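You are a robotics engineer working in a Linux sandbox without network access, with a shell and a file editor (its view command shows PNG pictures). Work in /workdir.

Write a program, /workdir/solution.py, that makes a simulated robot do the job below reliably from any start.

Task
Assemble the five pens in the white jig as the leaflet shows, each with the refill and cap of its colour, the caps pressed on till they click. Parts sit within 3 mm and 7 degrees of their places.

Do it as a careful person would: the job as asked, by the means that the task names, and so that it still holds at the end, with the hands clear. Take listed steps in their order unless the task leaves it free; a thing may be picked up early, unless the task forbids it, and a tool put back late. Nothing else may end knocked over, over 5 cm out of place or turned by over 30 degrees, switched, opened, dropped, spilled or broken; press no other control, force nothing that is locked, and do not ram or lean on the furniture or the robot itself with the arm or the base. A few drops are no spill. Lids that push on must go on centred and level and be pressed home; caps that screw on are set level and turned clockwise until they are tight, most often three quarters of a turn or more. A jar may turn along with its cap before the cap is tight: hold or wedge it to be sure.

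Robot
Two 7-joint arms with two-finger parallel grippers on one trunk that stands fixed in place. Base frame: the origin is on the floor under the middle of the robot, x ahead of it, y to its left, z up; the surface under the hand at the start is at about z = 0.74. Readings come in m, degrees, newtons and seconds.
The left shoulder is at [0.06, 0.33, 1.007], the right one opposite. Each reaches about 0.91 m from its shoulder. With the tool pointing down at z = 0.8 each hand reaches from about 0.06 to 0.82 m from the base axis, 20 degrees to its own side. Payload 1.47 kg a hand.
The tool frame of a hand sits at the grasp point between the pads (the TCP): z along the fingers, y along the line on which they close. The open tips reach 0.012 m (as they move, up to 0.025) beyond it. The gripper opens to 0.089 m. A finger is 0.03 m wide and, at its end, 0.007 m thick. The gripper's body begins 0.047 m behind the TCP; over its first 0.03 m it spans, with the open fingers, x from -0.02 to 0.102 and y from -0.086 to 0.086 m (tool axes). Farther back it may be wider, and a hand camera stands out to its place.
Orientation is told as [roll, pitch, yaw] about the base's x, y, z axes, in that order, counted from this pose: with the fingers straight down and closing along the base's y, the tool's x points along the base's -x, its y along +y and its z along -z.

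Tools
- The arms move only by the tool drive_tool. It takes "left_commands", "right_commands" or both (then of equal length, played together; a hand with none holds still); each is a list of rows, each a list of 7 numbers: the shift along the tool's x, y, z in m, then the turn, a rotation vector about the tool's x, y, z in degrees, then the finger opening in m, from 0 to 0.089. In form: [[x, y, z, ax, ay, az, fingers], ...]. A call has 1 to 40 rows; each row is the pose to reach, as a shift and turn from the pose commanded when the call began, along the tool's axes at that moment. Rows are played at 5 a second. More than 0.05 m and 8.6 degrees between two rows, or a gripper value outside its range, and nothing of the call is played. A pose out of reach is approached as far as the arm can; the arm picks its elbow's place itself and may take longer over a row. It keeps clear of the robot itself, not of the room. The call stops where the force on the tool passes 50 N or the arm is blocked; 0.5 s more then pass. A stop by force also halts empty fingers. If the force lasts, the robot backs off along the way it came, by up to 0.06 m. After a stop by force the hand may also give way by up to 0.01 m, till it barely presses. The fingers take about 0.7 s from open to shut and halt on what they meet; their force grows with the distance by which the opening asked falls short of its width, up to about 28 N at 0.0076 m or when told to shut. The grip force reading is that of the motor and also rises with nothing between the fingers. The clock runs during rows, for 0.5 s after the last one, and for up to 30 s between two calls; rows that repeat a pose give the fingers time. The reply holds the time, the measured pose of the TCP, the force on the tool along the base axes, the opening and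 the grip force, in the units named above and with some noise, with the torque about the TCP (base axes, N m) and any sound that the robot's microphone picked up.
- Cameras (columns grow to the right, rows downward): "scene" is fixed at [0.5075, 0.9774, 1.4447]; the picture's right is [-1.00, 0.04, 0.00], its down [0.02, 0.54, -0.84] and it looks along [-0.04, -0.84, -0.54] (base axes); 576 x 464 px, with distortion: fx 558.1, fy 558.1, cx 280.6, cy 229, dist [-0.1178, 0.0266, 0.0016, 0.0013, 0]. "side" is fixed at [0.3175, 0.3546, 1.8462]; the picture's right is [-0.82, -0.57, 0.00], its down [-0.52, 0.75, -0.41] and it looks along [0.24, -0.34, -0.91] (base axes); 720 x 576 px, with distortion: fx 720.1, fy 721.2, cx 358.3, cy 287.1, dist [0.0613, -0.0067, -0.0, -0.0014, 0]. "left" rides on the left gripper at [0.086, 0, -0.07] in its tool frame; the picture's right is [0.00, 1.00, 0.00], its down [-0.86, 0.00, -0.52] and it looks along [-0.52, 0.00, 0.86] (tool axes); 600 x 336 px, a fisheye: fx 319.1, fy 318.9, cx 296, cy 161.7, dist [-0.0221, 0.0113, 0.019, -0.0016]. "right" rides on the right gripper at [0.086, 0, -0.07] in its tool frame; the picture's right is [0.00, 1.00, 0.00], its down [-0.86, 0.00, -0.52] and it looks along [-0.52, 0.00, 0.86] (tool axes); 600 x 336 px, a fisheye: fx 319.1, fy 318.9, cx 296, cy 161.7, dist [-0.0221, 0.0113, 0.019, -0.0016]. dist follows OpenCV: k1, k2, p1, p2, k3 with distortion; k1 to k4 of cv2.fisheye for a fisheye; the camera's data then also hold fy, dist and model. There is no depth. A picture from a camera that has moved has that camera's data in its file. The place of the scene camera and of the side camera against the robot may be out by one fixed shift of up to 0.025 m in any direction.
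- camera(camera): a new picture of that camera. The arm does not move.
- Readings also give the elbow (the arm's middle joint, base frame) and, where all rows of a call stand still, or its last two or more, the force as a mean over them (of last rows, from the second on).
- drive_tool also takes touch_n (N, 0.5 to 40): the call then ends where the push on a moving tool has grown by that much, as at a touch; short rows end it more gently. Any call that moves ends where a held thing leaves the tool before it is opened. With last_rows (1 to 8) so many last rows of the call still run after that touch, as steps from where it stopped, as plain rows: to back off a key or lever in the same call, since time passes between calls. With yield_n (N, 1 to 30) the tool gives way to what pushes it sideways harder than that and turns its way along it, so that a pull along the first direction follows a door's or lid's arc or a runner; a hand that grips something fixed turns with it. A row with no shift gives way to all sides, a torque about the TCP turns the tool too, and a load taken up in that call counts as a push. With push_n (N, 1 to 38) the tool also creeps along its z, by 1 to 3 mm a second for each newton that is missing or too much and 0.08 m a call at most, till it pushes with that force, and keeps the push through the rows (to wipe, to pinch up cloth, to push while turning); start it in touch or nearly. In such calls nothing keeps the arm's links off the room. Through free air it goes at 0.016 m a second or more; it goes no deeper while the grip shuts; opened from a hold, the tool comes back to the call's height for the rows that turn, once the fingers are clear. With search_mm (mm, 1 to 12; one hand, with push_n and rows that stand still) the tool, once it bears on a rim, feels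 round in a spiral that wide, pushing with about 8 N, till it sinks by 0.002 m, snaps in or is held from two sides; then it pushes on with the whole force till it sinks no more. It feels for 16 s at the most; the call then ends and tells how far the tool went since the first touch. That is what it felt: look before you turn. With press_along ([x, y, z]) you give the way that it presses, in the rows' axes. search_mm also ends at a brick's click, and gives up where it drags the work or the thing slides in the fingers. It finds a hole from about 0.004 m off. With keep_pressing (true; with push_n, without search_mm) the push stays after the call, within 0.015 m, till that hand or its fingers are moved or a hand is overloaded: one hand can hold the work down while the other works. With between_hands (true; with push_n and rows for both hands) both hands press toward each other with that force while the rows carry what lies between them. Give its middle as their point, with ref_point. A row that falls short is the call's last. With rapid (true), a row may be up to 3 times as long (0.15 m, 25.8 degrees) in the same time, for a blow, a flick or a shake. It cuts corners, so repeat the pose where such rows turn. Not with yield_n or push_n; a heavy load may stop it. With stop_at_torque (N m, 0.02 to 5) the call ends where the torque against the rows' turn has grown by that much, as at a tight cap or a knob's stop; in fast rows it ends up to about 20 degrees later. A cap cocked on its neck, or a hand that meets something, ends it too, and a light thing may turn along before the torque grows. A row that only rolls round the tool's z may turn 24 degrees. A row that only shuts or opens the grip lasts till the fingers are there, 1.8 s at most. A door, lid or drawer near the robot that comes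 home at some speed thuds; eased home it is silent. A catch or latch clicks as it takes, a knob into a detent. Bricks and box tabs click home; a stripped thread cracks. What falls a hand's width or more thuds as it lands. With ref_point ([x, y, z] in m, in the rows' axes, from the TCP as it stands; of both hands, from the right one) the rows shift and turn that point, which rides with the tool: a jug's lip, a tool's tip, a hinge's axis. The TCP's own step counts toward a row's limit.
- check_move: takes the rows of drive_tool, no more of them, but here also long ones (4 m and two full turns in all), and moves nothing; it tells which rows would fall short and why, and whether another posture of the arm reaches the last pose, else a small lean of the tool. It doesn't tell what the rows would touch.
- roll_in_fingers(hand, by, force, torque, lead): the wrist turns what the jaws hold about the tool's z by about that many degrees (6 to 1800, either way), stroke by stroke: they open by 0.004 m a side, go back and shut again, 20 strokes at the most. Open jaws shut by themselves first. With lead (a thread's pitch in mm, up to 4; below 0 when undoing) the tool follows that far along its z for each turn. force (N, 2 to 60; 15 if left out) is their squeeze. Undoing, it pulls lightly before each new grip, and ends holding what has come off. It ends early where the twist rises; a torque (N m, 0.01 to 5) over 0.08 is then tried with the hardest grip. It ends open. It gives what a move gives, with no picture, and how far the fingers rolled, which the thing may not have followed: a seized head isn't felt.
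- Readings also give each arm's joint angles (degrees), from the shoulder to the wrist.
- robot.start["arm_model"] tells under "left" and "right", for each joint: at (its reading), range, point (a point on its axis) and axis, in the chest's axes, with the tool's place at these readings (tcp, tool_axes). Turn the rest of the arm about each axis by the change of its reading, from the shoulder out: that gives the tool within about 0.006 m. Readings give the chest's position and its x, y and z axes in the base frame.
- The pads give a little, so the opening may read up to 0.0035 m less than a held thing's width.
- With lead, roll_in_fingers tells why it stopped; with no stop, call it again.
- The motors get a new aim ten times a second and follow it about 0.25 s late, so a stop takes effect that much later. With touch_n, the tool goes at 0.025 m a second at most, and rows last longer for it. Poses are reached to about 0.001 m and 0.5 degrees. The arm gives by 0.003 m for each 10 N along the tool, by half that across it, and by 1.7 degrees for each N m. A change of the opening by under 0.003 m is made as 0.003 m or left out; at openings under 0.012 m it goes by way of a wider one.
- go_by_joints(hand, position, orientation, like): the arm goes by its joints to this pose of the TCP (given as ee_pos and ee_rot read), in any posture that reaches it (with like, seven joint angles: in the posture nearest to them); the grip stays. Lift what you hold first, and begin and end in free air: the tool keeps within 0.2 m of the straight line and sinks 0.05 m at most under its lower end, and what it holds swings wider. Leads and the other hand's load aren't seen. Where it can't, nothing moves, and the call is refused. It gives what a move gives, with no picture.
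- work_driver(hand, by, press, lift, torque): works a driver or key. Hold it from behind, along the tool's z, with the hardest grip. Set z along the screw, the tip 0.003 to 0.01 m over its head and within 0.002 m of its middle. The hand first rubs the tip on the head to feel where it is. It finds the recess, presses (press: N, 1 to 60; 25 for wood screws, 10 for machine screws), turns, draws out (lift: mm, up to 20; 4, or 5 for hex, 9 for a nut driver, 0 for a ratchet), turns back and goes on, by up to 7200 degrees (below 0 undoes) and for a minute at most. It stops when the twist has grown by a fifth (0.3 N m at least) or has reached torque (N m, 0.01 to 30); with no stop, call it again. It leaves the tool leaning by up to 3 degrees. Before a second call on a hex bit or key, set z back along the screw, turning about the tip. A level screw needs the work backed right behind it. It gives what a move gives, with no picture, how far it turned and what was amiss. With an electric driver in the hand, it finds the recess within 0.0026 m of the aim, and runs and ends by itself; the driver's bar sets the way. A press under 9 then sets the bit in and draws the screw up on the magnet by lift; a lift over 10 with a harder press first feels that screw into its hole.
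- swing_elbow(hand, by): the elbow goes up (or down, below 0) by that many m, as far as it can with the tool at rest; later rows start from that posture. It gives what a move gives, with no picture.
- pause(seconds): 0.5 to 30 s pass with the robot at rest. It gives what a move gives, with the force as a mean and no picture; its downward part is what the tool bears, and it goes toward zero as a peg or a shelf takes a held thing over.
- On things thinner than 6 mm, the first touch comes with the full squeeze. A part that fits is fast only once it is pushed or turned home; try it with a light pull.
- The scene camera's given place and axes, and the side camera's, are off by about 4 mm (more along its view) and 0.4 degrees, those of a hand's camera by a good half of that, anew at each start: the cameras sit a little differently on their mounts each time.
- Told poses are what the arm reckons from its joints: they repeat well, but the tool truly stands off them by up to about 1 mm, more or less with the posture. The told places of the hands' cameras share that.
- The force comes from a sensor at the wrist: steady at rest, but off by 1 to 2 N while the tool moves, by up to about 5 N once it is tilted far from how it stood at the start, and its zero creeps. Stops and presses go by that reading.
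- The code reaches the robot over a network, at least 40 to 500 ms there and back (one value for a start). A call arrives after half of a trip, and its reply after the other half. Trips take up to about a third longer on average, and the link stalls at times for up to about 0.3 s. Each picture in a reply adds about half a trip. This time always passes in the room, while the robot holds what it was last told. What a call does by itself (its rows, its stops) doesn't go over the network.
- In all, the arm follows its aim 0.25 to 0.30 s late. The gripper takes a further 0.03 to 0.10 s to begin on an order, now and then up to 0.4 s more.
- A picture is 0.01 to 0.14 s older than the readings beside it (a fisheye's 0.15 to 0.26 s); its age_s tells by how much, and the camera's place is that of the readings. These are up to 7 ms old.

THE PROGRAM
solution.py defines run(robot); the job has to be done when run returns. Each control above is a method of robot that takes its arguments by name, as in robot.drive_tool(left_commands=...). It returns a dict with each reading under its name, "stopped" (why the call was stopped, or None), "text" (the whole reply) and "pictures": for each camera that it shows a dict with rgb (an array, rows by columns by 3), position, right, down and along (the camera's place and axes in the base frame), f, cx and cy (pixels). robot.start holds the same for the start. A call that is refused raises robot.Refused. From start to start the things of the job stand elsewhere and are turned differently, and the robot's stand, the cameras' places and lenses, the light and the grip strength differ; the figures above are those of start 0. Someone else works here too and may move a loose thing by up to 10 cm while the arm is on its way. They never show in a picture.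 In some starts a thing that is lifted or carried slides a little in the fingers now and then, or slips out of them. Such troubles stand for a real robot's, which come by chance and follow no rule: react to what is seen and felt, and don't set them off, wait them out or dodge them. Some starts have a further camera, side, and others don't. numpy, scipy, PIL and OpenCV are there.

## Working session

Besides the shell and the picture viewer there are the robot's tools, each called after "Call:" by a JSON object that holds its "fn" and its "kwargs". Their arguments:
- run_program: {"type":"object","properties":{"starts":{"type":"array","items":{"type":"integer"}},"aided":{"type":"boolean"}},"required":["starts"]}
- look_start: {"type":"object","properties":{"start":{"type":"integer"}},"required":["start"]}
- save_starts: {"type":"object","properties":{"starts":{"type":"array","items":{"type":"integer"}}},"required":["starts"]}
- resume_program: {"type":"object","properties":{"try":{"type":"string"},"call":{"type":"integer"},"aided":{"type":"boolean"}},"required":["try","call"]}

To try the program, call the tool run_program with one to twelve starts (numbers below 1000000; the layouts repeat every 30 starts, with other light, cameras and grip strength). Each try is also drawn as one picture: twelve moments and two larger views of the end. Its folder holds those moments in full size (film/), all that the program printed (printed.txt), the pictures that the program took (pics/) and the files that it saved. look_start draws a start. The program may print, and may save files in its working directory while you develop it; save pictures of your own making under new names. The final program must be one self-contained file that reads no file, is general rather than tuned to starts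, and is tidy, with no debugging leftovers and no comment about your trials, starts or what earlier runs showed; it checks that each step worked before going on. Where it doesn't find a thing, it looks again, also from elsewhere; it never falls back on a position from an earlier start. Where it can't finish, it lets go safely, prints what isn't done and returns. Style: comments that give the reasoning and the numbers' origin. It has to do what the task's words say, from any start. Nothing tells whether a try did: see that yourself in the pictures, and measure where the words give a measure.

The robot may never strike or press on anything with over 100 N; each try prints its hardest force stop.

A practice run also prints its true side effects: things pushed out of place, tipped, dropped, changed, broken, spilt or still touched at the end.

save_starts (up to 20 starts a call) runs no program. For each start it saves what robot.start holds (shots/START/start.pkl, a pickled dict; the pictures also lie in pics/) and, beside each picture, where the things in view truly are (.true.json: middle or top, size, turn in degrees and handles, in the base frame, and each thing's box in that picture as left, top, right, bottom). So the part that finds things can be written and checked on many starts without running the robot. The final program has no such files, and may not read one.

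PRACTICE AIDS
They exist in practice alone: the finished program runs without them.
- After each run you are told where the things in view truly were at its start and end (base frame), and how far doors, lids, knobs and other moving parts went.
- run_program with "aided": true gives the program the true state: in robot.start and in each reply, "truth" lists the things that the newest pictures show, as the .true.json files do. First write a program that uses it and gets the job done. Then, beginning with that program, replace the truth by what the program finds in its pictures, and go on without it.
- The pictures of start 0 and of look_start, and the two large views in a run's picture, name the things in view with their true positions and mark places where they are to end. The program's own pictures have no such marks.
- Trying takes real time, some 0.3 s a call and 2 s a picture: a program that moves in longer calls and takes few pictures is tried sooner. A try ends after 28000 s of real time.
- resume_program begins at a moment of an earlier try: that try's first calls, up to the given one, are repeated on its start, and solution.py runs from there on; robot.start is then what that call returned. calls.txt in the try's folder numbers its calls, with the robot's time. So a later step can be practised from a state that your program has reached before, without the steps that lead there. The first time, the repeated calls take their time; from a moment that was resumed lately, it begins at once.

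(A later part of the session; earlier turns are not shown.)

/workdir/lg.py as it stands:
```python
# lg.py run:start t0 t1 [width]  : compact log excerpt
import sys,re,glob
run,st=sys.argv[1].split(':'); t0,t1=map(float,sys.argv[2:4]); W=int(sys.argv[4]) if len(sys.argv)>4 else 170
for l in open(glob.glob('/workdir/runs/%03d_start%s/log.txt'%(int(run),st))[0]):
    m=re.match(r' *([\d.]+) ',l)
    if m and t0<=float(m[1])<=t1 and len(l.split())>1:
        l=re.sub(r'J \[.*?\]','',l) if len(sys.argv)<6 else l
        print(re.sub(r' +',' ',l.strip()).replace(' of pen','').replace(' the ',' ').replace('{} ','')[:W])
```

```bash
cd /workdir; for s in 48 18 26 30 31 32 33 34; do echo == $s; grep -E "blocked|TROUBLE|REFUSED|FORCED" runs/026_start$s/log.txt | cut -c1-170; done
```

```text
== 48
 235.7 FORCED DROP the barrel of pen 3 11 18
 237.2 TROUBLE the barrel of pen 3 has slipped out of the fingers
 434.1 FORCED DROP the refill of pen 3 6 15
 435.6 TROUBLE the refill of pen 3 has slipped out of the fingers
 625.8 FORCED DROP the ring of pen 1 1 18
 627.3 TROUBLE the ring of pen 1 has slipped out of the fingers
1032.6 TROUBLE the cap of pen 2 has slipped out of the fingers
1277.0 FORCED DROP the cap of pen 4 2 18
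1278.5 TROUBLE the cap of pen 4 has slipped out of the fingers
1494.1 TROUBLE the cap of pen 2 is not where it was
== 18
 109.8 FORCED DROP the barrel of pen 2 12 17
 111.3 TROUBLE the barrel of pen 2 has slipped out of the fingers
 452.1 FORCED DROP the refill of pen 5 7 18
 453.5 TROUBLE the refill of pen 5 has slipped out of the fingers
 680.7 FORCED DROP the ring of pen 3 7 20
 682.2 TROUBLE the ring of pen 3 has slipped out of the fingers
1073.3 FORCED DROP the cap of pen 1 11 19
1074.5 TROUBLE the cap of pen 1 has slipped out of the fingers
== 26
 167.6 FORCED DROP the barrel of pen 5 2 20
 169.0 TROUBLE the barrel of pen 5 has slipped out of the fingers
 446.3 FORCED DROP the refill of pen 3 9 14
 447.7 TROUBLE the refill of pen 3 has slipped out of the fingers
 952.3 FORCED DROP the ring of pen 5 6 15
 953.6 TROUBLE the ring of pen 5 has slipped out of the fingers
1255.0 FORCED DROP the cap of pen 1 9 24
1256.5 TROUBLE the cap of pen 1 has slipped out of the fingers
== 30
  77.8 TROUBLE the barrel of pen 2 has slipped out of the fingers
 228.3 FORCED DROP the barrel of pen 5 7 22
 229.5 TROUBLE the barrel of pen 5 has slipped out of the fingers
 499.1 FORCED DROP the refill of pen 2 12 18
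 500.2 TROUBLE the refill of pen 2 has slipped out of the fingers
 779.0 FORCED DROP the ring of pen 4 9 14
 780.3 TROUBLE the ring of pen 4 has slipped out of the fingers
1012.5 FORCED DROP the cap of pen 3 8 16
1013.5 TROUBLE the cap of pen 3 has slipped out of the fingers
== 31
 173.8 FORCED DROP the barrel of pen 1 4 15
 175.3 TROUBLE the barrel of pen 1 has slipped out of the fingers
 334.9 FORCED DROP the refill of pen 1 3 11
 336.0 TROUBLE the refill of pen 1 has slipped out of the fingers
 608.6 FORCED DROP the ring of pen 3 10 25
 609.9 TROUBLE the ring of pen 3 has slipped out of the fingers
 836.6 FORCED DROP the cap of pen 5 8 14
 838.0 TROUBLE the cap of pen 5 has slipped out of the fingers
 972.4 TROUBLE the cap of pen 1 has slipped out of the fingers
== 32
 195.7 TROUBLE the barrel of pen 2 is not where it was
 515.5    drive go 0 {} [0.4302, -0.1818, 1.0103] [0.7, -0.9, 2.7] F [0.0, -0.1, 0.2] op 0.0889 J [ 122  -73  -58  120  -59  106 -111] stopped (right hand): the arm was b
 515.5 TROUBLE the right arm was stopped (right hand): the arm was blocked (upper arm on something outside); the commanded pose is now the measured one
 515.5 PRINT Trying again: the right arm was stopped (right hand): the arm was blocked (upper arm on something outside); the commanded pose is now the measured one.
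 517.4    drive go 0 {} [0.4274, -0.1688, 1.0131] [1.1, -0.7, 3.0] F [0.0, -0.3, 0.5] op 0.0889 J [ 123  -72  -59  120  -58  105 -110] stopped (right hand): the arm was b
 517.4 TROUBLE the right arm was stopped (right hand): the arm was blocked (upper arm on something outside); the commanded pose is now the measured one
 517.4 PRINT Trying again: the right arm was stopped (right hand): the arm was blocked (upper arm on something outside); the commanded pose is now the measured one.
 519.4    drive go 0 {} [0.4277, -0.1685, 1.0252] [2.3, -1.0, 2.0] F [0.1, -0.2, 0.6] op 0.0889 J [ 121  -69  -58  119  -55  102 -111] stopped (right hand): the arm was b
 519.4 TROUBLE the right arm was stopped (right hand): the arm was blocked (upper arm on something outside); the commanded pose is now the measured one
 519.4 PRINT Trying again: the right arm was stopped (right hand): the arm was blocked (upper arm on something outside); the commanded pose is now the measured one.
 520.7    drive go 0 {} [0.4285, -0.1834, 1.0369] [2.8, -1.8, 0.9] F [-0.1, -0.1, 0.6] op 0.0889 J [ 118  -68  -56  119  -54  102 -112] stopped (right hand): the arm was 
 520.7 TROUBLE the right arm was stopped (right hand): the arm was blocked; the commanded pose is now the measured one
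 520.7 PRINT Trying again: the right arm was stopped (right hand): the arm was blocked; the commanded pose is now the measured one.
 522.6    drive go 0 {} [0.4271, -0.1717, 1.039] [2.9, -1.8, 1.0] F [-0.1, -0.1, 0.6] op 0.0889 J [ 119  -66  -57  118  -53  101 -112] stopped (right hand): the arm was b
 522.6 TROUBLE the right arm was stopped (right hand): the arm was blocked (upper arm on something outside); the commanded pose is now the measured one
 522.6 PRINT Trying again: the right arm was stopped (right hand): the arm was blocked (upper arm on something outside); the commanded pose is now the measured one.
 523.9    drive go 0 {} [0.4266, -0.1876, 1.0511] [3.5, -2.6, -0.6] F [0.0, -0.1, 0.7] op 0.0889 J [ 115  -65  -55  119  -51  100 -113] stopped (right hand): the arm was 
 523.9 TROUBLE the right arm was stopped (right hand): the arm was blocked; the commanded pose is now the measured one
 523.9 PRINT Trying again: the right arm was stopped (right hand): the arm was blocked; the commanded pose is now the measured one.
 525.8    drive go 0 {} [0.4254, -0.1766, 1.0528] [3.4, -2.6, -0.4] F [-0.1, -0.2, 0.5] op 0.0889 J [ 116  -64  -56  118  -51  100 -112] stopped (right hand): the arm was
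 525.8 TROUBLE the right arm was stopped (right hand): the arm was blocked (upper arm on something outside); the commanded pose is now the measured one
 525.8 PRINT Trying again: the right arm was stopped (right hand): the arm was blocked (upper arm on something outside); the commanded pose is now the measured one.
 527.9    drive go 0 {} [0.4234, -0.1826, 1.0673] [4.1, -3.6, -1.9] F [0.0, -0.1, 0.5] op 0.0889 J [ 112  -61  -54  118  -48   98 -113] stopped (right hand): the arm was 
 527.9 TROUBLE the right arm was stopped (right hand): the arm was blocked (upper arm on something outside); the commanded pose is now the measured one
 527.9 PRINT Trying again: the right arm was stopped (right hand): the arm was blocked (upper arm on something outside); the commanded pose is now the measured one.
 529.1    drive go 0 {} [0.4222, -0.1931, 1.0765] [4.6, -4.4, -2.9] F [-0.4, -0.1, 0.4] op 0.0889 J [ 109  -60  -52  118  -47   97 -114] stopped (right hand): the arm was
 529.1 TROUBLE the right arm was stopped (right hand): the arm was blocked (forearm on something outside); the commanded pose is now the measured one
 529.1 PRINT Trying again: the right arm was stopped (right hand): the arm was blocked (forearm on something outside); the commanded pose is now the measured one.
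 531.1    drive go 0 {} [0.4199, -0.1807, 1.0806] [4.9, -4.4, -2.6] F [0.0, -0.2, 0.4] op 0.0889 J [ 110  -58  -52  118  -46   96 -114] stopped (right hand): the arm was 
 531.1 TROUBLE the right arm was stopped (right hand): the arm was blocked (forearm on something outside); the commanded pose is now the measured one
 531.1 PRINT Trying again: the right arm was stopped (right hand): the arm was blocked (forearm on something outside); the commanded pose is now the measured one.
 532.3    drive go 0 {} [0.4184, -0.1902, 1.0868] [5.1, -4.7, -3.2] F [-0.3, -0.1, 0.3] op 0.0889 J [ 107  -58  -51  118  -44   96 -115] stopped (right hand): the arm was
 532.3 TROUBLE the right arm was stopped (right hand): the arm was blocked (forearm on something outside); the commanded pose is now the measured one
 532.3 PRINT Trying again: the right arm was stopped (right hand): the arm was blocked (forearm on something outside); the commanded pose is now the measured one.
 534.2    drive go 0 {} [0.4154, -0.1782, 1.0902] [5.3, -4.9, -2.7] F [-0.1, -0.3, 0.7] op 0.0889 J [ 108  -56  -51  118  -43   95 -115] stopped (right hand): the arm was
 534.2 TROUBLE the right arm was stopped (right hand): the arm was blocked (forearm on something outside); the commanded pose is now the measured one
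 534.2 PRINT Trying again: the right arm was stopped (right hand): the arm was blocked (forearm on something outside); the commanded pose is now the measured one.
 535.5    drive go 0 {} [0.4135, -0.1876, 1.0957] [5.4, -5.4, -3.6] F [-0.1, 0.1, 0.5] op 0.0889 J [ 104  -55  -49  118  -42   95 -116] stopped (right hand): the arm was 
 535.5 TROUBLE the right arm was stopped (right hand): the arm was blocked (forearm on something outside); the commanded pose is now the measured one
 535.5 PRINT Trying again: the right arm was stopped (right hand): the arm was blocked (forearm on something outside); the commanded pose is now the measured one.
 537.4    drive go 0 {} [0.4105, -0.1754, 1.0986] [5.5, -5.6, -3.3] F [-0.3, -0.1, 0.5] op 0.0889 J [ 105  -54  -49  118  -41   94 -115] stopped (right hand): the arm was
 537.4 TROUBLE the right arm was stopped (right hand): the arm was blocked (forearm on something outside); the commanded pose is now the measured one
 537.4 PRINT Trying again: the right arm was stopped (right hand): the arm was blocked (forearm on something outside); the commanded pose is now the measured one.
 538.6    drive go 0 {} [0.4093, -0.1865, 1.1041] [5.6, -6.0, -4.4] F [-0.1, -0.1, 0.6] op 0.0889 J [ 102  -53  -48  118  -40   93 -116] stopped (right hand): the arm was
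 538.6 TROUBLE the right arm was stopped (right hand): the arm was blocked (forearm on something outside); the commanded pose is now the measured one
 538.6 PRINT Trying again: the right arm was stopped (right hand): the arm was blocked (forearm on something outside); the commanded pose is now the measured one.
 540.3    drive go 0 {} [0.407, -0.1866, 1.1067] [5.5, -6.3, -4.1] F [0.3, -0.6, 0.0] op 0.0889 J [ 100  -52  -47  118  -39   93 -117] stopped (right hand): the arm was b
 540.3 TROUBLE the right arm was stopped (right hand): the arm was blocked; the commanded pose is now the measured one
 540.3 PRINT Trying again: the right arm was stopped (right hand): the arm was blocked; the commanded pose is now the measured one.
 542.5    drive go 0 {} [0.4046, -0.1883, 1.1108] [5.3, -6.5, -4.0] F [-0.2, 0.9, 1.2] op 0.0889 J [  98  -51  -46  118  -38   93 -119] stopped (right hand): the arm was 
 542.5 TROUBLE the right arm was stopped (right hand): the arm was blocked (forearm on something outside); the commanded pose is now the measured one
 542.5 PRINT Trying again: the right arm was stopped (right hand): the arm was blocked (forearm on something outside); the commanded pose is now the measured one.
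 544.1    drive go 0 {} [0.4028, -0.1899, 1.1134] [5.2, -6.6, -4.1] F [0.1, 0.2, 0.7] op 0.0889 J [  97  -50  -45  118  -37   92 -119] stopped (right hand): the arm was b
 544.1 TROUBLE the right arm was stopped (right hand): the arm was blocked; the commanded pose is now the measured one
 544.1 PRINT Trying again: the right arm was stopped (right hand): the arm was blocked; the commanded pose is now the measured one.
 546.1    drive go 0 {} [0.3999, -0.1939, 1.1174] [4.9, -7.0, -4.3] F [-0.2, 0.0, 0.8] op 0.0889 J [  89  -46  -42  119  -32   90 -124] stopped (right hand): the arm was 
 546.1 TROUBLE the right arm was stopped (right hand): the arm was blocked; the commanded pose is now the measured one
 546.1 PRINT Trying again: the right arm was stopped (right hand): the arm was blocked; the commanded pose is now the measured one.
 547.4    drive go 0 {} [0.3995, -0.2074, 1.119] [4.6, -7.1, -6.0] F [-0.1, 0.0, 0.7] op 0.0889 J [  84  -45  -40  119  -31   89 -125] stopped (right hand): the arm was b
 547.4 TROUBLE the right arm was stopped (right hand): the arm was blocked; the commanded pose is now the measured one
 547.4 PRINT Trying again: the right arm was stopped (right hand): the arm was blocked; the commanded pose is now the measured one.
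 549.0    drive go 0 {} [0.3976, -0.2112, 1.1194] [4.4, -7.1, -6.3] F [-0.6, 0.9, 0.5] op 0.0889 J [  82  -44  -39  120  -30   89 -126] stopped (right hand): the arm was 
 549.0 TROUBLE the right arm was stopped (right hand): the arm was blocked; the commanded pose is now the measured one
 549.0 PRINT Trying again: the right arm was stopped (right hand): the arm was blocked; the commanded pose is now the measured one.
 550.1    drive go 0 {} [0.3971, -0.2138, 1.1198] [4.3, -7.1, -6.8] F [0.1, -0.1, 0.3] op 0.0889 J [  81  -44  -39  120  -30   89 -126] stopped (right hand): the arm was 
 550.1 TROUBLE the right arm was stopped (right hand): the arm was blocked; the commanded pose is now the measured one
 550.1 PRINT Trying again: the right arm was stopped (right hand): the arm was blocked; the commanded pose is now the measured one.
 551.2    drive go 0 {} [0.3968, -0.216, 1.1201] [4.2, -7.2, -7.1] F [-0.2, 0.0, 0.5] op 0.0889 J [  80  -44  -39  120  -29   89 -126] stopped (right hand): the arm was b
 551.2 TROUBLE the right arm was stopped (right hand): the arm was blocked (forearm on something outside); the commanded pose is now the measured one
 551.2 PRINT Trying again: the right arm was stopped (right hand): the arm was blocked (forearm on something outside); the commanded pose is now the measured one.
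 552.3    drive go 0 {} [0.3957, -0.2167, 1.1206] [4.1, -7.2, -7.0] F [-0.2, 0.0, 0.4] op 0.0889 J [  80  -44  -38  120  -29   89 -126] stopped (right hand): the arm was 
 552.3 TROUBLE the right arm was stopped (right hand): the arm was blocked; the commanded pose is now the measured one
 552.3 PRINT Trying again: the right arm was stopped (right hand): the arm was blocked; the commanded pose is now the measured one.
 553.4    drive go 0 {} [0.3956, -0.219, 1.121] [3.9, -7.3, -7.3] F [-0.3, 0.0, 0.5] op 0.0889 J [  80  -44  -38  120  -29   89 -126] stopped (right hand): the arm was bl
 553.4 TROUBLE the right arm was stopped (right hand): the arm was blocked; the commanded pose is now the measured one
 553.4 PRINT Trying again: the right arm was stopped (right hand): the arm was blocked; the commanded pose is now the measured one.
 555.2    drive go 0 {} [0.3954, -0.2225, 1.1217] [3.7, -7.4, -7.6] F [0.0, 0.1, 0.6] op 0.0889 J [  76  -43  -36  120  -27   88 -128] stopped (right hand): the arm was b
 555.2 TROUBLE the right arm was stopped (right hand): the arm was blocked; the commanded pose is now the measured one
 555.2 PRINT Trying again: the right arm was stopped (right hand): the arm was blocked; the commanded pose is now the measured one.
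 663.2 TROUBLE the refill of pen 4 is not where it was
 772.7 FORCED DROP the refill of pen 4 2 12
 774.2 TROUBLE the refill of pen 4 has slipped out of the fingers
 857.8 TROUBLE the refill of pen 4 is not seen in its place
1252.7 FORCED DROP the cap of pen 3 5 16
1254.1 TROUBLE the cap of pen 3 has slipped out of the fingers
== 33
 149.9 FORCED DROP the barrel of pen 5 8 19
 151.1 TROUBLE the barrel of pen 5 has slipped out of the fingers
 384.3 FORCED DROP the refill of pen 3 0 15
 385.5 TROUBLE the refill of pen 3 has slipped out of the fingers
 689.4 FORCED DROP the ring of pen 5 3 13
 690.8 TROUBLE the ring of pen 5 has slipped out of the fingers
 830.8 FORCED DROP the cap of pen 5 1 14
 832.2 TROUBLE the cap of pen 5 has slipped out of the fingers
== 34
 105.3 FORCED DROP the barrel of pen 2 3 16
 106.8 TROUBLE the barrel of pen 2 has slipped out of the fingers
 444.0 FORCED DROP the refill of pen 3 6 15
 445.5 TROUBLE the refill of pen 3 has slipped out of the fingers
 789.3 FORCED DROP the ring of pen 5 4 15
 791.0 TROUBLE the ring of pen 5 has slipped out of the fingers
 901.9 FORCED DROP the cap of pen 3 9 18
 903.4 TROUBLE the cap of pen 3 has slipped out of the fingers
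```

```bash
cd /workdir; python3 lg.py 026:32 170 516 200 | head -150
```

```text
171.9 drive dr 13 {'touch_n': 4} [0.713, 0.2357, 0.8188] [-0.1, 0.1, -44.8] F [-0.2, 0.1, 0.2] op 0.0241
171.9 look 33 left [0.7128 0.2364 0.8188] [-0.1, 0.1, -44.8]
171.9 locate barrel 3 0.70 dfoot [-0. -0.1 0. ] dtop [ 0.5 -0.5 0. ] tilt 0.3 true-est [-0.4 -1.5 0. ] tilt 0 yaw -106.0
173.5 . dr 1 [0.7131, 0.2356, 0.8189] [-0.1, 0.1, -44.8] F [-0.3, 0.2, 0.3] op 0.014
173.5 grasp barrel 3 -> None Hold(foot [-0.9 -0. 72.9] lean 0.1 side 0.0 st 63) (0.6s)
176.2 . dr 10 [0.7131, 0.2359, 0.9422] [-0.1, 0.0, -44.8] F [-0.1, 0.0, -0.2] op 0.014
181.3 . dr 22 [0.5873, 0.0313, 0.8871] [0.0, 0.1, -49.8] F [-0.1, 0.3, -0.2] op 0.014
181.3 look 34 left [0.5871 0.032 0.8871] [0.0, 0.1, -49.8]
181.3 locate barrel 3 0.83 dfoot [0.6 0. 0.1] dtop [0.6 0.6 0.1] tilt 0.3 true-est [-0.2 -1.6 -0.3] tilt 0 yaw -111.0
181.3 sight_held -> None Hold(foot [-1.3 0.5 72.8] lean -0.2 side 0.3 st 63) (0.1s)
183.0 . dr 3 [0.5878, 0.0309, 0.8732] [0.0, 0.1, -50.4] F [-0.3, 0.3, 0.1] op 0.014
187.6 drive dr 19 {'touch_n': 4} [0.5878, 0.0313, 0.8243] [0.0, 0.1, -49.9] F [-0.1, 0.3, -0.2] op 0.014
188.7 . dr 1 [0.5878, 0.0313, 0.8245] [0.0, 0.1, -49.9] F [-0.1, 0.3, 0.1] op 0.0241
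190.4 . dr 5 [0.5879, 0.0313, 0.8718] [0.0, 0.1, -49.9] F [-0.3, 0.3, 0.2] op 0.0241
190.4 look 35 left [0.5877 0.032 0.8718] [0.0, 0.1, -49.9]
190.4 locate barrel 3 0.73 dfoot [ 0.1 -0.1 0. ] dtop [ 0.1 0.7 -0. ] tilt 0.5 true-est [-0.4 -1.6 0. ] tilt 0 yaw -111.0
190.4 set_held -> None (0.4s)
190.4 install barrel 3 -> True (1.0s)
190.4 plan barrel 2 -> (2.433, left, Hold(foot [ 4.4 0. 73.7] lean 4.0 side 0.0 st 63), 0.01, -25, -45) (0.0s)
192.8 . dr 6 [0.5876, 0.0308, 0.9344] [0.0, 0.1, -49.9] F [-0.1, 0.5, 0.1] op 0.0241
195.7 . dr 11 [0.7506, 0.2252, 0.8736] [0.3, -3.9, -25.0] F [0.0, 0.3, 0.2] op 0.0241
195.7 look 36 left [0.7504 0.2259 0.8736] [0.3, -3.9, -25.0]
195.7 follow -> False [ 0.6677 0.2212 -15.3438] (0.2s)
195.7 locate barrel 2 0.00 dfoot [0. 0. 0.] dtop [0. 0. 0.] tilt 0.0
195.7 TROUBLE barrel 2 is not where it was
195.7 PRINT Trying again: barrel 2 is not where it was.
198.2 . dr 6 [0.7511, 0.2252, 0.9349] [-0.2, -4.0, -25.0] F [-0.2, 0.3, 0.1] op 0.0241
199.9 . dr 5 [0.7295, 0.2277, 0.9803] [0.1, 0.0, -28.5] F [-0.1, 0.1, 0.1] op 0.0889
199.9 look 37 left [0.7293 0.2284 0.9803] [0.1, 0.0, -28.5]
204.0 . dr 16 [0.7306, 0.2277, 0.9799] [0.1, 0.0, -118.7] F [-0.2, 0.2, 0.3] op 0.0889
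204.0 look 38 left [0.7304 0.2284 0.9799] [0.1, 0.0, -118.7]
207.9 . dr 15 [0.7306, 0.2274, 0.9805] [-0.1, -0.2, 151.5] F [-0.2, 0.4, 0.1] op 0.0889
207.9 look 39 left [0.7304 0.2281 0.9805] [-0.1, -0.2, 151.5]
212.1 . dr 16 [0.7306, 0.2281, 0.9796] [0.2, 0.1, 61.3] F [-0.1, 0.3, 0.1] op 0.0889
212.1 look 40 left [0.7304 0.2288 0.9796] [0.2, 0.1, 61.3]
212.1 follow -> True [ 0.6678 0.2214 -15.1358] (1.0s)
212.1 strays 37 [] (11.9s)
227.4 . dr 7 [0.6067, 0.231, 0.9795] [0.0, 0.2, 60.0] F [-0.1, 0.4, 0.2] op 0.0889
227.4 look 41 left [0.6065 0.2317 0.9795] [0.0, 0.2, 60.0]
231.3 . dr 15 [0.6068, 0.2305, 0.98] [0.1, 0.3, 149.5] F [0.0, 0.4, 0.2] op 0.0889
231.3 look 42 left [0.6066 0.2312 0.98 ] [0.1, 0.3, 149.5]
235.5 . dr 16 [0.607, 0.2299, 0.9801] [0.0, 0.0, -120.3] F [-0.1, 0.3, 0.1] op 0.0889
235.5 look 43 left [0.6068 0.2306 0.9801] [0.0, 0.0, -120.3]
239.7 . dr 16 [0.6073, 0.2308, 0.9799] [0.2, 0.3, -30.1] F [-0.1, 0.3, 0.0] op 0.0889
239.7 look 44 left [0.6071 0.2315 0.9799] [0.2, 0.3, -30.1]
239.7 follow -> True [ 0.6679 0.2216 -15.413 ] (1.0s)
239.7 strays 41 ['the barrel 2[lost mid [0.5591 0.2792 0.7874] ax [ 0. -0.01 1. ]]', 'the barrel 2[lost mid [0.5591 0.2791 0.783 ] ax [-0. 0. 1.]]', 'the barrel 2[lost mid [0.5591 0.2791 0.783 ] ax [ 
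254.2 . dr 7 [0.5592, 0.2783, 0.8851] [0.0, -0.1, -25.7] F [0.0, 0.5, 0.3] op 0.0889
254.2 look 45 left [0.559 0.279 0.8851] [0.0, -0.1, -25.7]
256.1 . dr 5 [0.5594, 0.2784, 0.9353] [0.0, -0.1, -25.7] F [-0.2, 0.3, -0.2] op 0.0889
260.2 . dr 17 [0.5593, 0.2786, 0.8853] [0.0, 0.1, -115.9] F [-0.1, 0.3, 0.0] op 0.0889
260.2 look 46 left [0.5591 0.2793 0.8853] [0.0, 0.1, -115.9]
262.2 . dr 5 [0.5592, 0.2788, 0.9348] [0.0, 0.1, -115.9] F [0.1, 0.4, -0.1] op 0.0889
266.1 . dr 16 [0.5595, 0.2782, 0.8858] [0.0, 0.2, 154.1] F [-0.2, 0.4, 0.0] op 0.0889
266.1 look 47 left [0.5593 0.2789 0.8858] [0.0, 0.2, 154.1]
268.1 . dr 5 [0.5597, 0.2787, 0.9348] [0.0, 0.2, 154.1] F [0.2, 0.3, -0.1] op 0.0889
272.0 . dr 16 [0.559, 0.2777, 0.8852] [0.0, 0.0, 64.3] F [0.1, 0.4, 0.1] op 0.0889
272.0 look 48 left [0.5588 0.2784 0.8852] [0.0, 0.0, 64.3]
272.0 strays 45 [] (11.7s)
285.7 . dr 5 [0.5592, 0.278, 0.9354] [0.0, -0.1, 64.3] F [0.0, 0.5, -0.1] op 0.0889
287.4 . dr 5 [0.5591, 0.2777, 0.881] [0.0, -0.1, 64.3] F [-0.1, 0.2, -0.1] op 0.0889
287.4 look 49 left [0.5589 0.2784 0.881 ] [0.0, -0.1, 64.3]
289.6 . dr 6 [0.5598, 0.2781, 0.9345] [0.0, -0.1, 64.3] F [-0.1, 0.3, 0.0] op 0.0889
293.5 . dr 16 [0.5591, 0.2788, 0.8812] [0.4, -0.2, 153.9] F [0.1, 0.4, 0.2] op 0.0889
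293.5 look 50 left [0.5589 0.2795 0.8812] [0.4, -0.2, 153.9]
295.6 . dr 6 [0.5591, 0.2784, 0.9353] [-0.1, -0.3, 153.9] F [-0.1, 0.4, -0.2] op 0.0889
299.8 . dr 17 [0.5591, 0.2784, 0.8811] [0.3, -0.1, -115.8] F [0.0, 0.3, 0.0] op 0.0889
299.8 look 51 left [0.5589 0.2791 0.8811] [0.3, -0.1, -115.8]
301.9 . dr 6 [0.5596, 0.278, 0.9351] [-0.2, -0.2, -115.8] F [-0.1, 0.2, 0.1] op 0.0889
305.9 . dr 16 [0.5598, 0.2786, 0.8802] [0.1, -0.3, -25.9] F [-0.2, 0.2, 0.1] op 0.0889
305.9 look 52 left [0.5596 0.2793 0.8802] [0.1, -0.3, -25.9]
305.9 strays 49 [] (13.2s)
321.2 . dr 6 [0.559, 0.2784, 0.9352] [0.1, -0.3, -25.9] F [-0.1, 0.1, -0.1] op 0.0889
323.9 . dr 10 [0.6088, 0.0312, 0.9798] [-0.2, 0.1, -48.3] F [-0.2, 0.0, 0.1] op 0.0889
323.9 look 53 left [0.6086 0.0319 0.9798] [-0.2, 0.1, -48.3]
328.0 . dr 16 [0.6093, 0.0307, 0.9797] [0.1, 0.3, -138.9] F [-0.2, 0.0, 0.1] op 0.0889
328.0 look 54 left [0.6091 0.0314 0.9797] [0.1, 0.3, -138.9]
331.9 . dr 15 [0.6076, 0.0302, 0.9803] [0.1, -0.3, 131.7] F [-0.1, 0.1, 0.0] op 0.0889
331.9 look 55 left [0.6074 0.0309 0.9803] [0.1, -0.3, 131.7]
336.1 . dr 16 [0.6088, 0.0305, 0.9799] [-0.2, 0.1, 41.1] F [-0.2, 0.3, -0.1] op 0.0889
336.1 look 56 left [0.6086 0.0312 0.9799] [-0.2, 0.1, 41.1]
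336.1 strays 53 [] (5.9s)
345.0 . dr 10 [0.4259, 0.2287, 0.9799] [0.0, -0.1, 55.0] F [0.0, 0.1, 0.0] op 0.0889
345.0 look 57 left [0.4257 0.2294 0.9799] [0.0, -0.1, 55.0]
346.7 . dr 4 [0.4261, 0.229, 1.0006] [0.0, -0.1, 55.0] F [0.0, 0.2, 0.1] op 0.0889
352.1 . go 0 [0.5003, 0.1498, 1.0603] [0.2, 0.0, -47.2] F [0.0, 0.3, -0.1] op 0.0889
357.6 . dr 24 [0.4296, 0.2264, 0.9837] [0.1, -0.1, 152.1] F [0.0, 0.2, 0.3] op 0.0889
359.1 . dr 4 [0.4271, 0.2291, 0.9796] [0.1, -0.1, 145.0] F [-0.2, 0.3, 0.1] op 0.0889
359.1 look 58 left [0.4269 0.2298 0.9796] [0.1, -0.1, 145.0]
363.1 . dr 15 [0.4272, 0.2294, 0.9799] [0.0, -0.1, -125.7] F [0.0, 0.3, 0.0] op 0.0889
363.1 look 59 left [0.427 0.2301 0.9799] [0.0, -0.1, -125.7]
367.2 . dr 16 [0.427, 0.2296, 0.9801] [0.0, -0.3, -35.1] F [-0.1, 0.4, 0.0] op 0.0889
367.2 look 60 left [0.4268 0.2303 0.9801] [0.0, -0.3, -35.1]
367.2 strays 57 ['the barrel 2[lost mid [0.5592 0.2793 0.8009] ax [ 0.1 0.03 -0.99]]', 'the barrel 2[lost mid [0.5597 0.2796 0.7886] ax [-0.02 -0.01 1. ]]', 'the barrel 2[lost mid [0.5596 0.2796 0.788
379.6 . dr 7 [0.5591, 0.2791, 0.8986] [0.1, 0.1, -25.8] F [0.0, 0.3, -0.2] op 0.0889
379.6 look 61 left [0.5589 0.2798 0.8986] [0.1, 0.1, -25.8]
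381.6 . dr 5 [0.5593, 0.2791, 0.9352] [0.1, 0.1, -25.8] F [-0.1, 0.4, 0.0] op 0.0889
385.5 . dr 16 [0.5593, 0.2787, 0.8984] [0.1, -0.1, -115.7] F [-0.2, 0.2, 0.0] op 0.0889
385.5 look 62 left [0.5591 0.2794 0.8984] [0.1, -0.1, -115.7]
387.6 . dr 5 [0.559, 0.2785, 0.935] [0.1, -0.1, -115.7] F [-0.1, 0.3, -0.2] op 0.0889
391.5 . dr 16 [0.5597, 0.2783, 0.8991] [0.0, -0.1, 154.2] F [-0.3, 0.6, -0.1] op 0.0889
391.5 look 63 left [0.5595 0.279 0.8991] [0.0, -0.1, 154.2]
393.4 . dr 5 [0.5597, 0.2778, 0.9348] [0.0, -0.1, 154.2] F [-0.2, 0.1, -0.1] op 0.0889
397.3 . dr 16 [0.5594, 0.279, 0.8987] [0.1, -0.1, 64.1] F [0.0, 0.3, 0.1] op 0.0889
397.3 look 64 left [0.5592 0.2797 0.8987] [0.1, -0.1, 64.1]
397.3 strays 61 [] (12.2s)
411.5 . dr 5 [0.5591, 0.2794, 0.9355] [0.0, -0.2, 64.1] F [-0.1, 0.2, -0.4] op 0.0889
413.2 . dr 5 [0.5603, 0.2784, 0.8864] [0.1, -0.2, 64.1] F [-0.2, 0.5, 0.0] op 0.0889
413.2 look 65 left [0.5601 0.2791 0.8864] [0.1, -0.2, 64.1]
415.1 . dr 5 [0.5604, 0.2788, 0.9349] [-0.2, 0.3, 64.2] F [-0.1, 0.3, -0.1] op 0.0889
419.2 . dr 17 [0.5597, 0.2793, 0.8863] [0.1, -0.3, 154.4] F [-0.1, 0.3, 0.1] op 0.0889
419.2 look 66 left [0.5595 0.28 0.8863] [0.1, -0.3, 154.4]
421.2 . dr 5 [0.5597, 0.2789, 0.9354] [-0.1, -0.1, 154.4] F [-0.1, 0.2, -0.1] op 0.0889
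425.1 . dr 16 [0.5598, 0.2792, 0.8864] [-0.1, -0.1, -116.0] F [-0.2, 0.3, 0.0] op 0.0889
425.1 look 67 left [0.5596 0.2799 0.8864] [-0.1, -0.1, -116.0]
427.0 . dr 5 [0.5599, 0.279, 0.9349] [-0.1, -0.1, -116.0] F [0.0, 0.3, 0.2] op 0.0889
431.2 . dr 17 [0.5598, 0.2793, 0.8866] [0.2, -0.3, -25.8] F [-0.1, 0.3, -0.1] op 0.0889
431.2 look 68 left [0.5596 0.28 0.8866] [0.2, -0.3, -25.8]
431.2 strays 65 [] (6.2s)
439.4 . dr 5 [0.5601, 0.2788, 0.9354] [0.3, -0.3, -25.8] F [0.0, 0.1, 0.1] op 0.0889
442.3 . dr 11 [0.4294, 0.0295, 0.9814] [-0.2, -0.2, -58.9] F [0.1, 0.4, 0.1] op 0.0889
442.3 look 69 left [0.4292 0.0302 0.9814] [-0.2, -0.2, -58.9]
446.4 . dr 16 [0.4284, 0.0294, 0.9791] [-0.3, -0.1, -149.3] F [-0.2, 0.2, 0.2] op 0.0889
446.4 look 70 left [0.4282 0.0301 0.9791] [-0.3, -0.1, -149.3]
450.4 . dr 15 [0.4284, 0.0295, 0.9807] [0.1, 0.0, 120.9] F [-0.1, 0.5, 0.3] op 0.0889
450.4 look 71 left [0.4282 0.0302 0.9807] [0.1, 0.0, 120.9]
454.5 . dr 16 [0.4281, 0.0291, 0.9796] [0.0, 0.0, 30.9] F [0.1, 0.3, 0.4] op 0.0889
454.5 look 72 left [0.4279 0.0298 0.9796] [0.0, 0.0, 30.9]
454.5 follow -> True [ 0.5004 -0.1118 -35.985 ] (1.7s)
454.5 strays 69 [] (3.2s)
461.2 . dr 4 [0.4278, 0.0292, 0.9997] [0.0, -0.1, 30.9] F [-0.4, 0.4, 0.0] op 0.0889
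467.2 . go 0 [0.3604, 0.3998, 1.0599] [0.1, 0.1, -12.1] F [-0.3, 0.3, 0.0] op 0.0889
469.6 . go 0 [0.4999, -0.151, 1.0598] [-0.1, -0.1, -2.7] F [-0.3, -0.4, 0.2] op 0.0889
472.5 . dr 7 [0.6093, -0.1679, 0.9797] [-0.1, 0.0, -3.6] F [-0.3, -0.2, 0.1] op 0.0889
472.5 look 73 right [ 0.6093 -0.1679 0.9797] [-0.1, 0.0, -3.6]
476.7 . dr 16 [0.6095, -0.169, 0.9806] [-0.1, 0.3, -93.5] F [0.1, 0.2, 0.0] op 0.0889
476.7 look 74 right [ 0.6095 -0.169 0.9806] [-0.1, 0.3, -93.5]
480.9 . dr 16 [0.6089, -0.1684, 0.98] [0.0, 0.1, 176.3] F [-0.1, -0.1, 0.2] op 0.0889
480.9 look 75 right [ 0.6089 -0.1684 0.98 ] [0.0, 0.1, 176.3]
485.0 . dr 15 [0.6094, -0.1685, 0.9802] [-0.1, 0.0, 86.5] F [-0.1, 0.0, 0.2] op 0.0889
485.0 look 76 right [ 0.6094 -0.1685 0.9802] [-0.1, 0.0, 86.5]
485.0 follow -> True [ 0.4994 -0.1129 -35.5343] (1.7s)
485.0 strays 73 [] (5.8s)
495.1 . dr 8 [0.4291, -0.1686, 0.9802] [0.3, 0.2, 93.3] F [-0.1, -0.4, 0.1] op 0.0889
495.1 look 77 right [ 0.4291 -0.1686 0.9802] [0.3, 0.2, 93.3]
499.2 . dr 16 [0.4294, -0.17, 0.9802] [-0.2, 0.0, -176.8] F [-0.1, -0.1, 0.1] op 0.0889
499.2 look 78 right [ 0.4294 -0.17 0.9802] [-0.2, 0.0, -176.8]
503.4 . dr 16 [0.4292, -0.1699, 0.9796] [-0.1, 0.0, -86.6] F [-0.1, -0.3, 0.2] op 0.0889
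503.4 look 79 right [ 0.4292 -0.1699 0.9796] [-0.1, 0.0, -86.6]
507.5 . dr 16 [0.429, -0.1694, 0.9804] [-0.2, -0.2, 3.5] F [-0.1, 0.1, 0.2] op 0.0889
```

View /workdir/runs/026_start32/film.png

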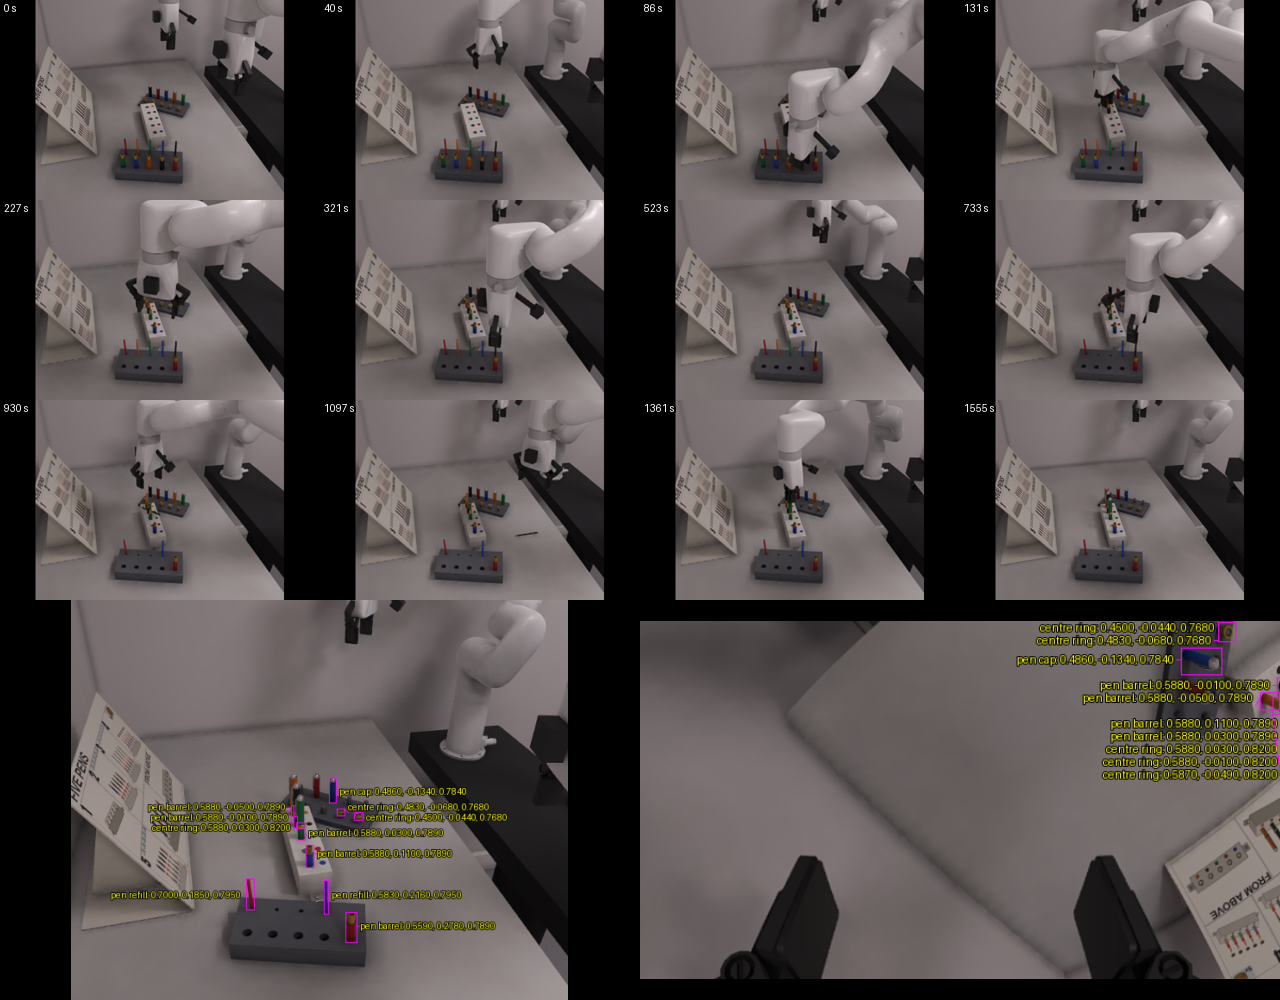

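```bash
cd /workdir; python3 lg.py 026:32 0 90 220 | grep -vE "^\S+ \. " | head -60; grep -E "^ *(50[0-9]|51[0-6])\." runs/026_start32/log.txt | cut -c1-220; cat dv.py | head -60
```

```text
12.7 look 1 right [ 0.5302 -0.04 1.0203] [0.0, 0.0, -0.2]
15.0 look 2 right [0.5735 0.0195 0.9198] [0.1, 0.0, 26.2]
18.5 look 3 right [0.5737 0.0202 0.9204] [0.2, 0.1, -18.7]
21.3 look 4 right [0.5729 0.0205 0.92 ] [0.0, -0.2, -63.5]
24.6 look 5 right [0.5481 0.0023 1.01 ] [0.1, -0.1, 6.1]
27.0 look 6 right [0.5735 0.0197 0.8893] [-0.2, -24.9, 26.5]
29.1 look 7 right [0.5728 0.0198 0.8902] [0.1, 0.1, 25.9]
29.1 calibrate -> [[ 36.1107 55.4074 121.863 ] [121.8049 34.175 37.4916] [ 31.1726 80.5795 48.8944] [ 32.4977 32.2564 34.1237] [144.0363 72.5452 25.3279]] ('[-0.0005 -0.0029 0.0028 -0.2278 0.3404 -0.4283]', '[0. 0. 0.]',
35.3 look 8 right [ 0.5006 -0.2206 1.0401] [-0.2, 0.0, 0.2]
35.3 find -> True [ 0.5001 -0.1123 -35.5961] (1.3s)
40.2 look 9 right [ 0.4965 -0.0922 0.9603] [0.0, 0.0, -78.5]
40.2 follow -> True [ 0.5001 -0.1128 -35.6686] (0.2s)
40.2 read_colours -> None [0, 1, 2, 3, 4, 2, 4, 0, 1, 3] (0.0s)
49.2 look 10 left [0.53 0.0399 1.02 ] [0.1, -0.2, -41.7]
52.2 look 11 left [0.5708 0.0404 0.9198] [0.1, 0.1, -37.6]
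54.8 look 12 left [0.5714 0.0426 0.9205] [0.2, -0.1, -82.2]
57.5 look 13 left [0.5716 0.042 0.9195] [-0.1, 0.0, -127.4]
60.9 look 14 left [0.545 0.0565 1.0105] [0.0, 0.2, -57.5]
63.2 look 15 left [0.5717 0.0415 0.8899] [-0.4, -24.8, -37.1]
65.3 look 16 left [0.5713 0.0418 0.8899] [0.3, -0.3, -37.3]
65.3 calibrate -> [[ 28.8113 47.7887 109.5616] [114.9004 29.2731 32.9774] [ 27.2053 78.6612 46.0665] [ 30.7743 30.4991 33.4405] [159.5091 79.1464 25.3545]] ('[-0.0024 0. 0.0044 0.0287 0.2098 -0.2064]', '[-0.0002 0.0007 0
71.3 look 17 left [0.5004 0.2202 1.0401] [0.0, 0.2, -24.2]
71.3 find -> False [0. 0. 0.] (1.4s)
74.8 look 18 left [0.6201 0.2205 1.0403] [-0.1, 0.1, -21.0]
74.8 find -> True [ 0.6671 0.2215 -15.6497] (1.5s)
78.8 look 19 left [0.6574 0.238 0.9604] [-0.1, 0.2, -58.6]
78.8 follow -> True [ 0.6673 0.2215 -15.6579] (0.2s)
78.8 read_colours -> None [3, 4, 0, 2, 1, 0, 2, 4, 1, 3] (0.0s)
78.8 plan barrel 4 -> (0.4221, left, Hold(foot [ 0. 0. 72.8] lean -0.0 side 0.0 st 63), 0.01, -45, -50) (0.0s)
81.2 look 20 left [0.5974 0.2685 0.8711] [0.4, -0.2, -45.1]
81.2 follow -> True [ 0.6676 0.2213 -15.9699] (0.2s)
81.2 locate barrel 4 0.64 dfoot [0.2 0.2 0. ] dtop [ 0.1 -0.1 -0. ] tilt 0.2 true-est [-0.9 -1.3 0. ] tilt 0 yaw -106.0
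86.3 drive dr 13 {'touch_n': 4} [0.5977, 0.2675, 0.8185] [0.1, 0.2, -45.1] F [0.0, 0.1, 0.0] op 0.0238
86.3 look 21 left [0.5975 0.2682 0.8185] [0.1, 0.2, -45.1]
86.3 locate barrel 4 0.70 dfoot [-0.1 -0.2 -0. ] dtop [ 0.1 0. -0. ] tilt 0.1 true-est [-0.9 -1.3 0. ] tilt 0 yaw -106.0
87.8 grasp barrel 4 -> None Hold(foot [-0.2 0. 72.7] lean 0.0 side 0.0 st 63) (0.4s)
 503.4      . dr 16 {} [0.4292, -0.1699, 0.9796] [-0.1, 0.0, -86.6] F [-0.1, -0.3, 0.2] op 0.0889 J [116 -60 -65 124 -52  91 -27]  
 503.4    look 79 right [ 0.4292 -0.1699  0.9796] [-0.1, 0.0, -86.6]
 507.5      . dr 16 {} [0.429, -0.1694, 0.9804] [-0.2, -0.2, 3.5] F [-0.1, 0.1, 0.2] op 0.0889 J [ 124  -76  -62  122  -62  105 -109]  
 507.5    look 80 right [ 0.429  -0.1694  0.9804] [-0.2, -0.2, 3.5]
 507.5 follow -> True [  0.5002  -0.1121 -35.8037] (2.0s)
 507.5 strays 77 [] (2.9s)
 507.5 seek the barrel of pen 2 -> False the barrel of pen 2[lost mid [0.7518 0.2251 0.789 ] ax [0. 0. 1.]] (102.6s)
 507.5 PRINT Searched everywhere for the barrel of pen 2.
 507.5 install the barrel of pen 2 -> False  (103.0s)
 507.5 plan the refill of pen 1 -> (0.01226, left, Hold(foot [ 0.   0.  96.8] lean -0.0 side 0.0 st 85), 0.01, -30, -40)  (0.0s)
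 514.1      . dr 4 {} [0.429, -0.1701, 0.9998] [0.3, -0.3, 3.5] F [0.1, 0.0, 0.2] op 0.0889 J [ 124  -74  -60  120  -60  106 -110]  
 515.5    drive go 0 {} [0.4302, -0.1818, 1.0103] [0.7, -0.9, 2.7] F [0.0, -0.1, 0.2] op 0.0889 J [ 122  -73  -58  120  -59  106 -111] stopped (right hand): the arm was blocked (upper arm on something outs 
 515.5 TROUBLE the right arm was stopped (right hand): the arm was blocked (upper arm on something outside); the commanded pose is now the measured one
 515.5 
 515.5 PRINT Trying again: the right arm was stopped (right hand): the arm was blocked (upper arm on something outside); the commanded pose is now the measured one.
# dev helpers: load the sources, make views from pickles, draw overlays
import glob,pickle,sys,os,types,time
_src=''.join(open(f).read() for f in sorted(glob.glob('/workdir/src/[a-y]_*.py')))
exec(compile(_src,'core','exec'))
np.set_printoptions(suppress=True,linewidth=200)
def overlay(v,outlines,things=(),sc=3,box=None,mask=True):
    im=(255*(v.rgb[...,::-1]/255.)**0.75).astype(np.uint8); im=cv2.resize(im,None,fx=sc,fy=sc,interpolation=cv2.INTER_CUBIC)
    if mask:
        for c in cv2.findContours(1-v.free,cv2.RETR_LIST,cv2.CHAIN_APPROX_SIMPLE)[0]: cv2.polylines(im,[(c*sc+sc//2).astype(np.int32)],True,(255,255,0),1)
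    if outlines:
        e=Edges(outlines,things)
        if len(e.pixels):
            o,w=e.measure(2.0)
            for p,a,b in zip(e.pixels,o,w):
                cv2.circle(im,tuple(np.round(((p+0.5)*sc-0.5)*8).astype(int)),8,(0,255,0) if abs(a)<1.2 and b>0.3 else (255,0,255),-1,cv2.LINE_AA,3)
    if box: im=im[max(box[1],0)*sc:box[3]*sc,max(box[0],0)*sc:box[2]*sc]
    return im.copy()
def sheet(ims,out='/workdir/tmp/a.png',W=1900):
    w=max(i.shape[1] for i in ims); h=max(i.shape[0] for i in ims)
    nc=max(1,min(len(ims),W//w)); nr=-(-len(ims)//nc); S=np.zeros((nr*h,nc*w,3),np.uint8)
    for k,i in enumerate(ims): S[k//nc*h:k//nc*h+i.shape[0],k%nc*w:k%nc*w+i.shape[1]]=i
    cv2.imwrite(out,S)
KN={k.name:k for k in KINDS}
def rv(run,n,start='*'):
    d=pickle.load(open(glob.glob('/workdir/runs/%03d_start%s/v%03d.pkl'%(run,start,n))[0],'rb'))
    v=View(d['picture'],types.SimpleNamespace(position=d['position'],axes=d['axes'],opening=d['opening'],mount=d['mount'],gain=d['gain'],offset=d.get('offset',np.zeros(3))))
    v.rgb=d['picture']['rgb']; v.truth=d['truth']; v.d=d; return v
def world(v):
    """an Assembly with the knowledge that the program had when it took the view"""
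    c=Assembly(types.SimpleNamespace(start={})); d=v.d; c.jig=d['jig'] and Jig(*d['jig'])
    c.leaflet=d.get('leaflet') or 0.15
    for r,(found,pose) in zip(c.racks.values(),d['racks']):
        if found: r.put(*pose)
    for p,x in zip(c.parts,d['parts']):
        p.state,p.pen,p.foot,p.axis,tint,p.misses=x; p.tint=DARK if tint is not None and np.allclose(tint,DARK) else tint
    for h in c.hands: h.parked=h.name!=d['hand']
    return c
```

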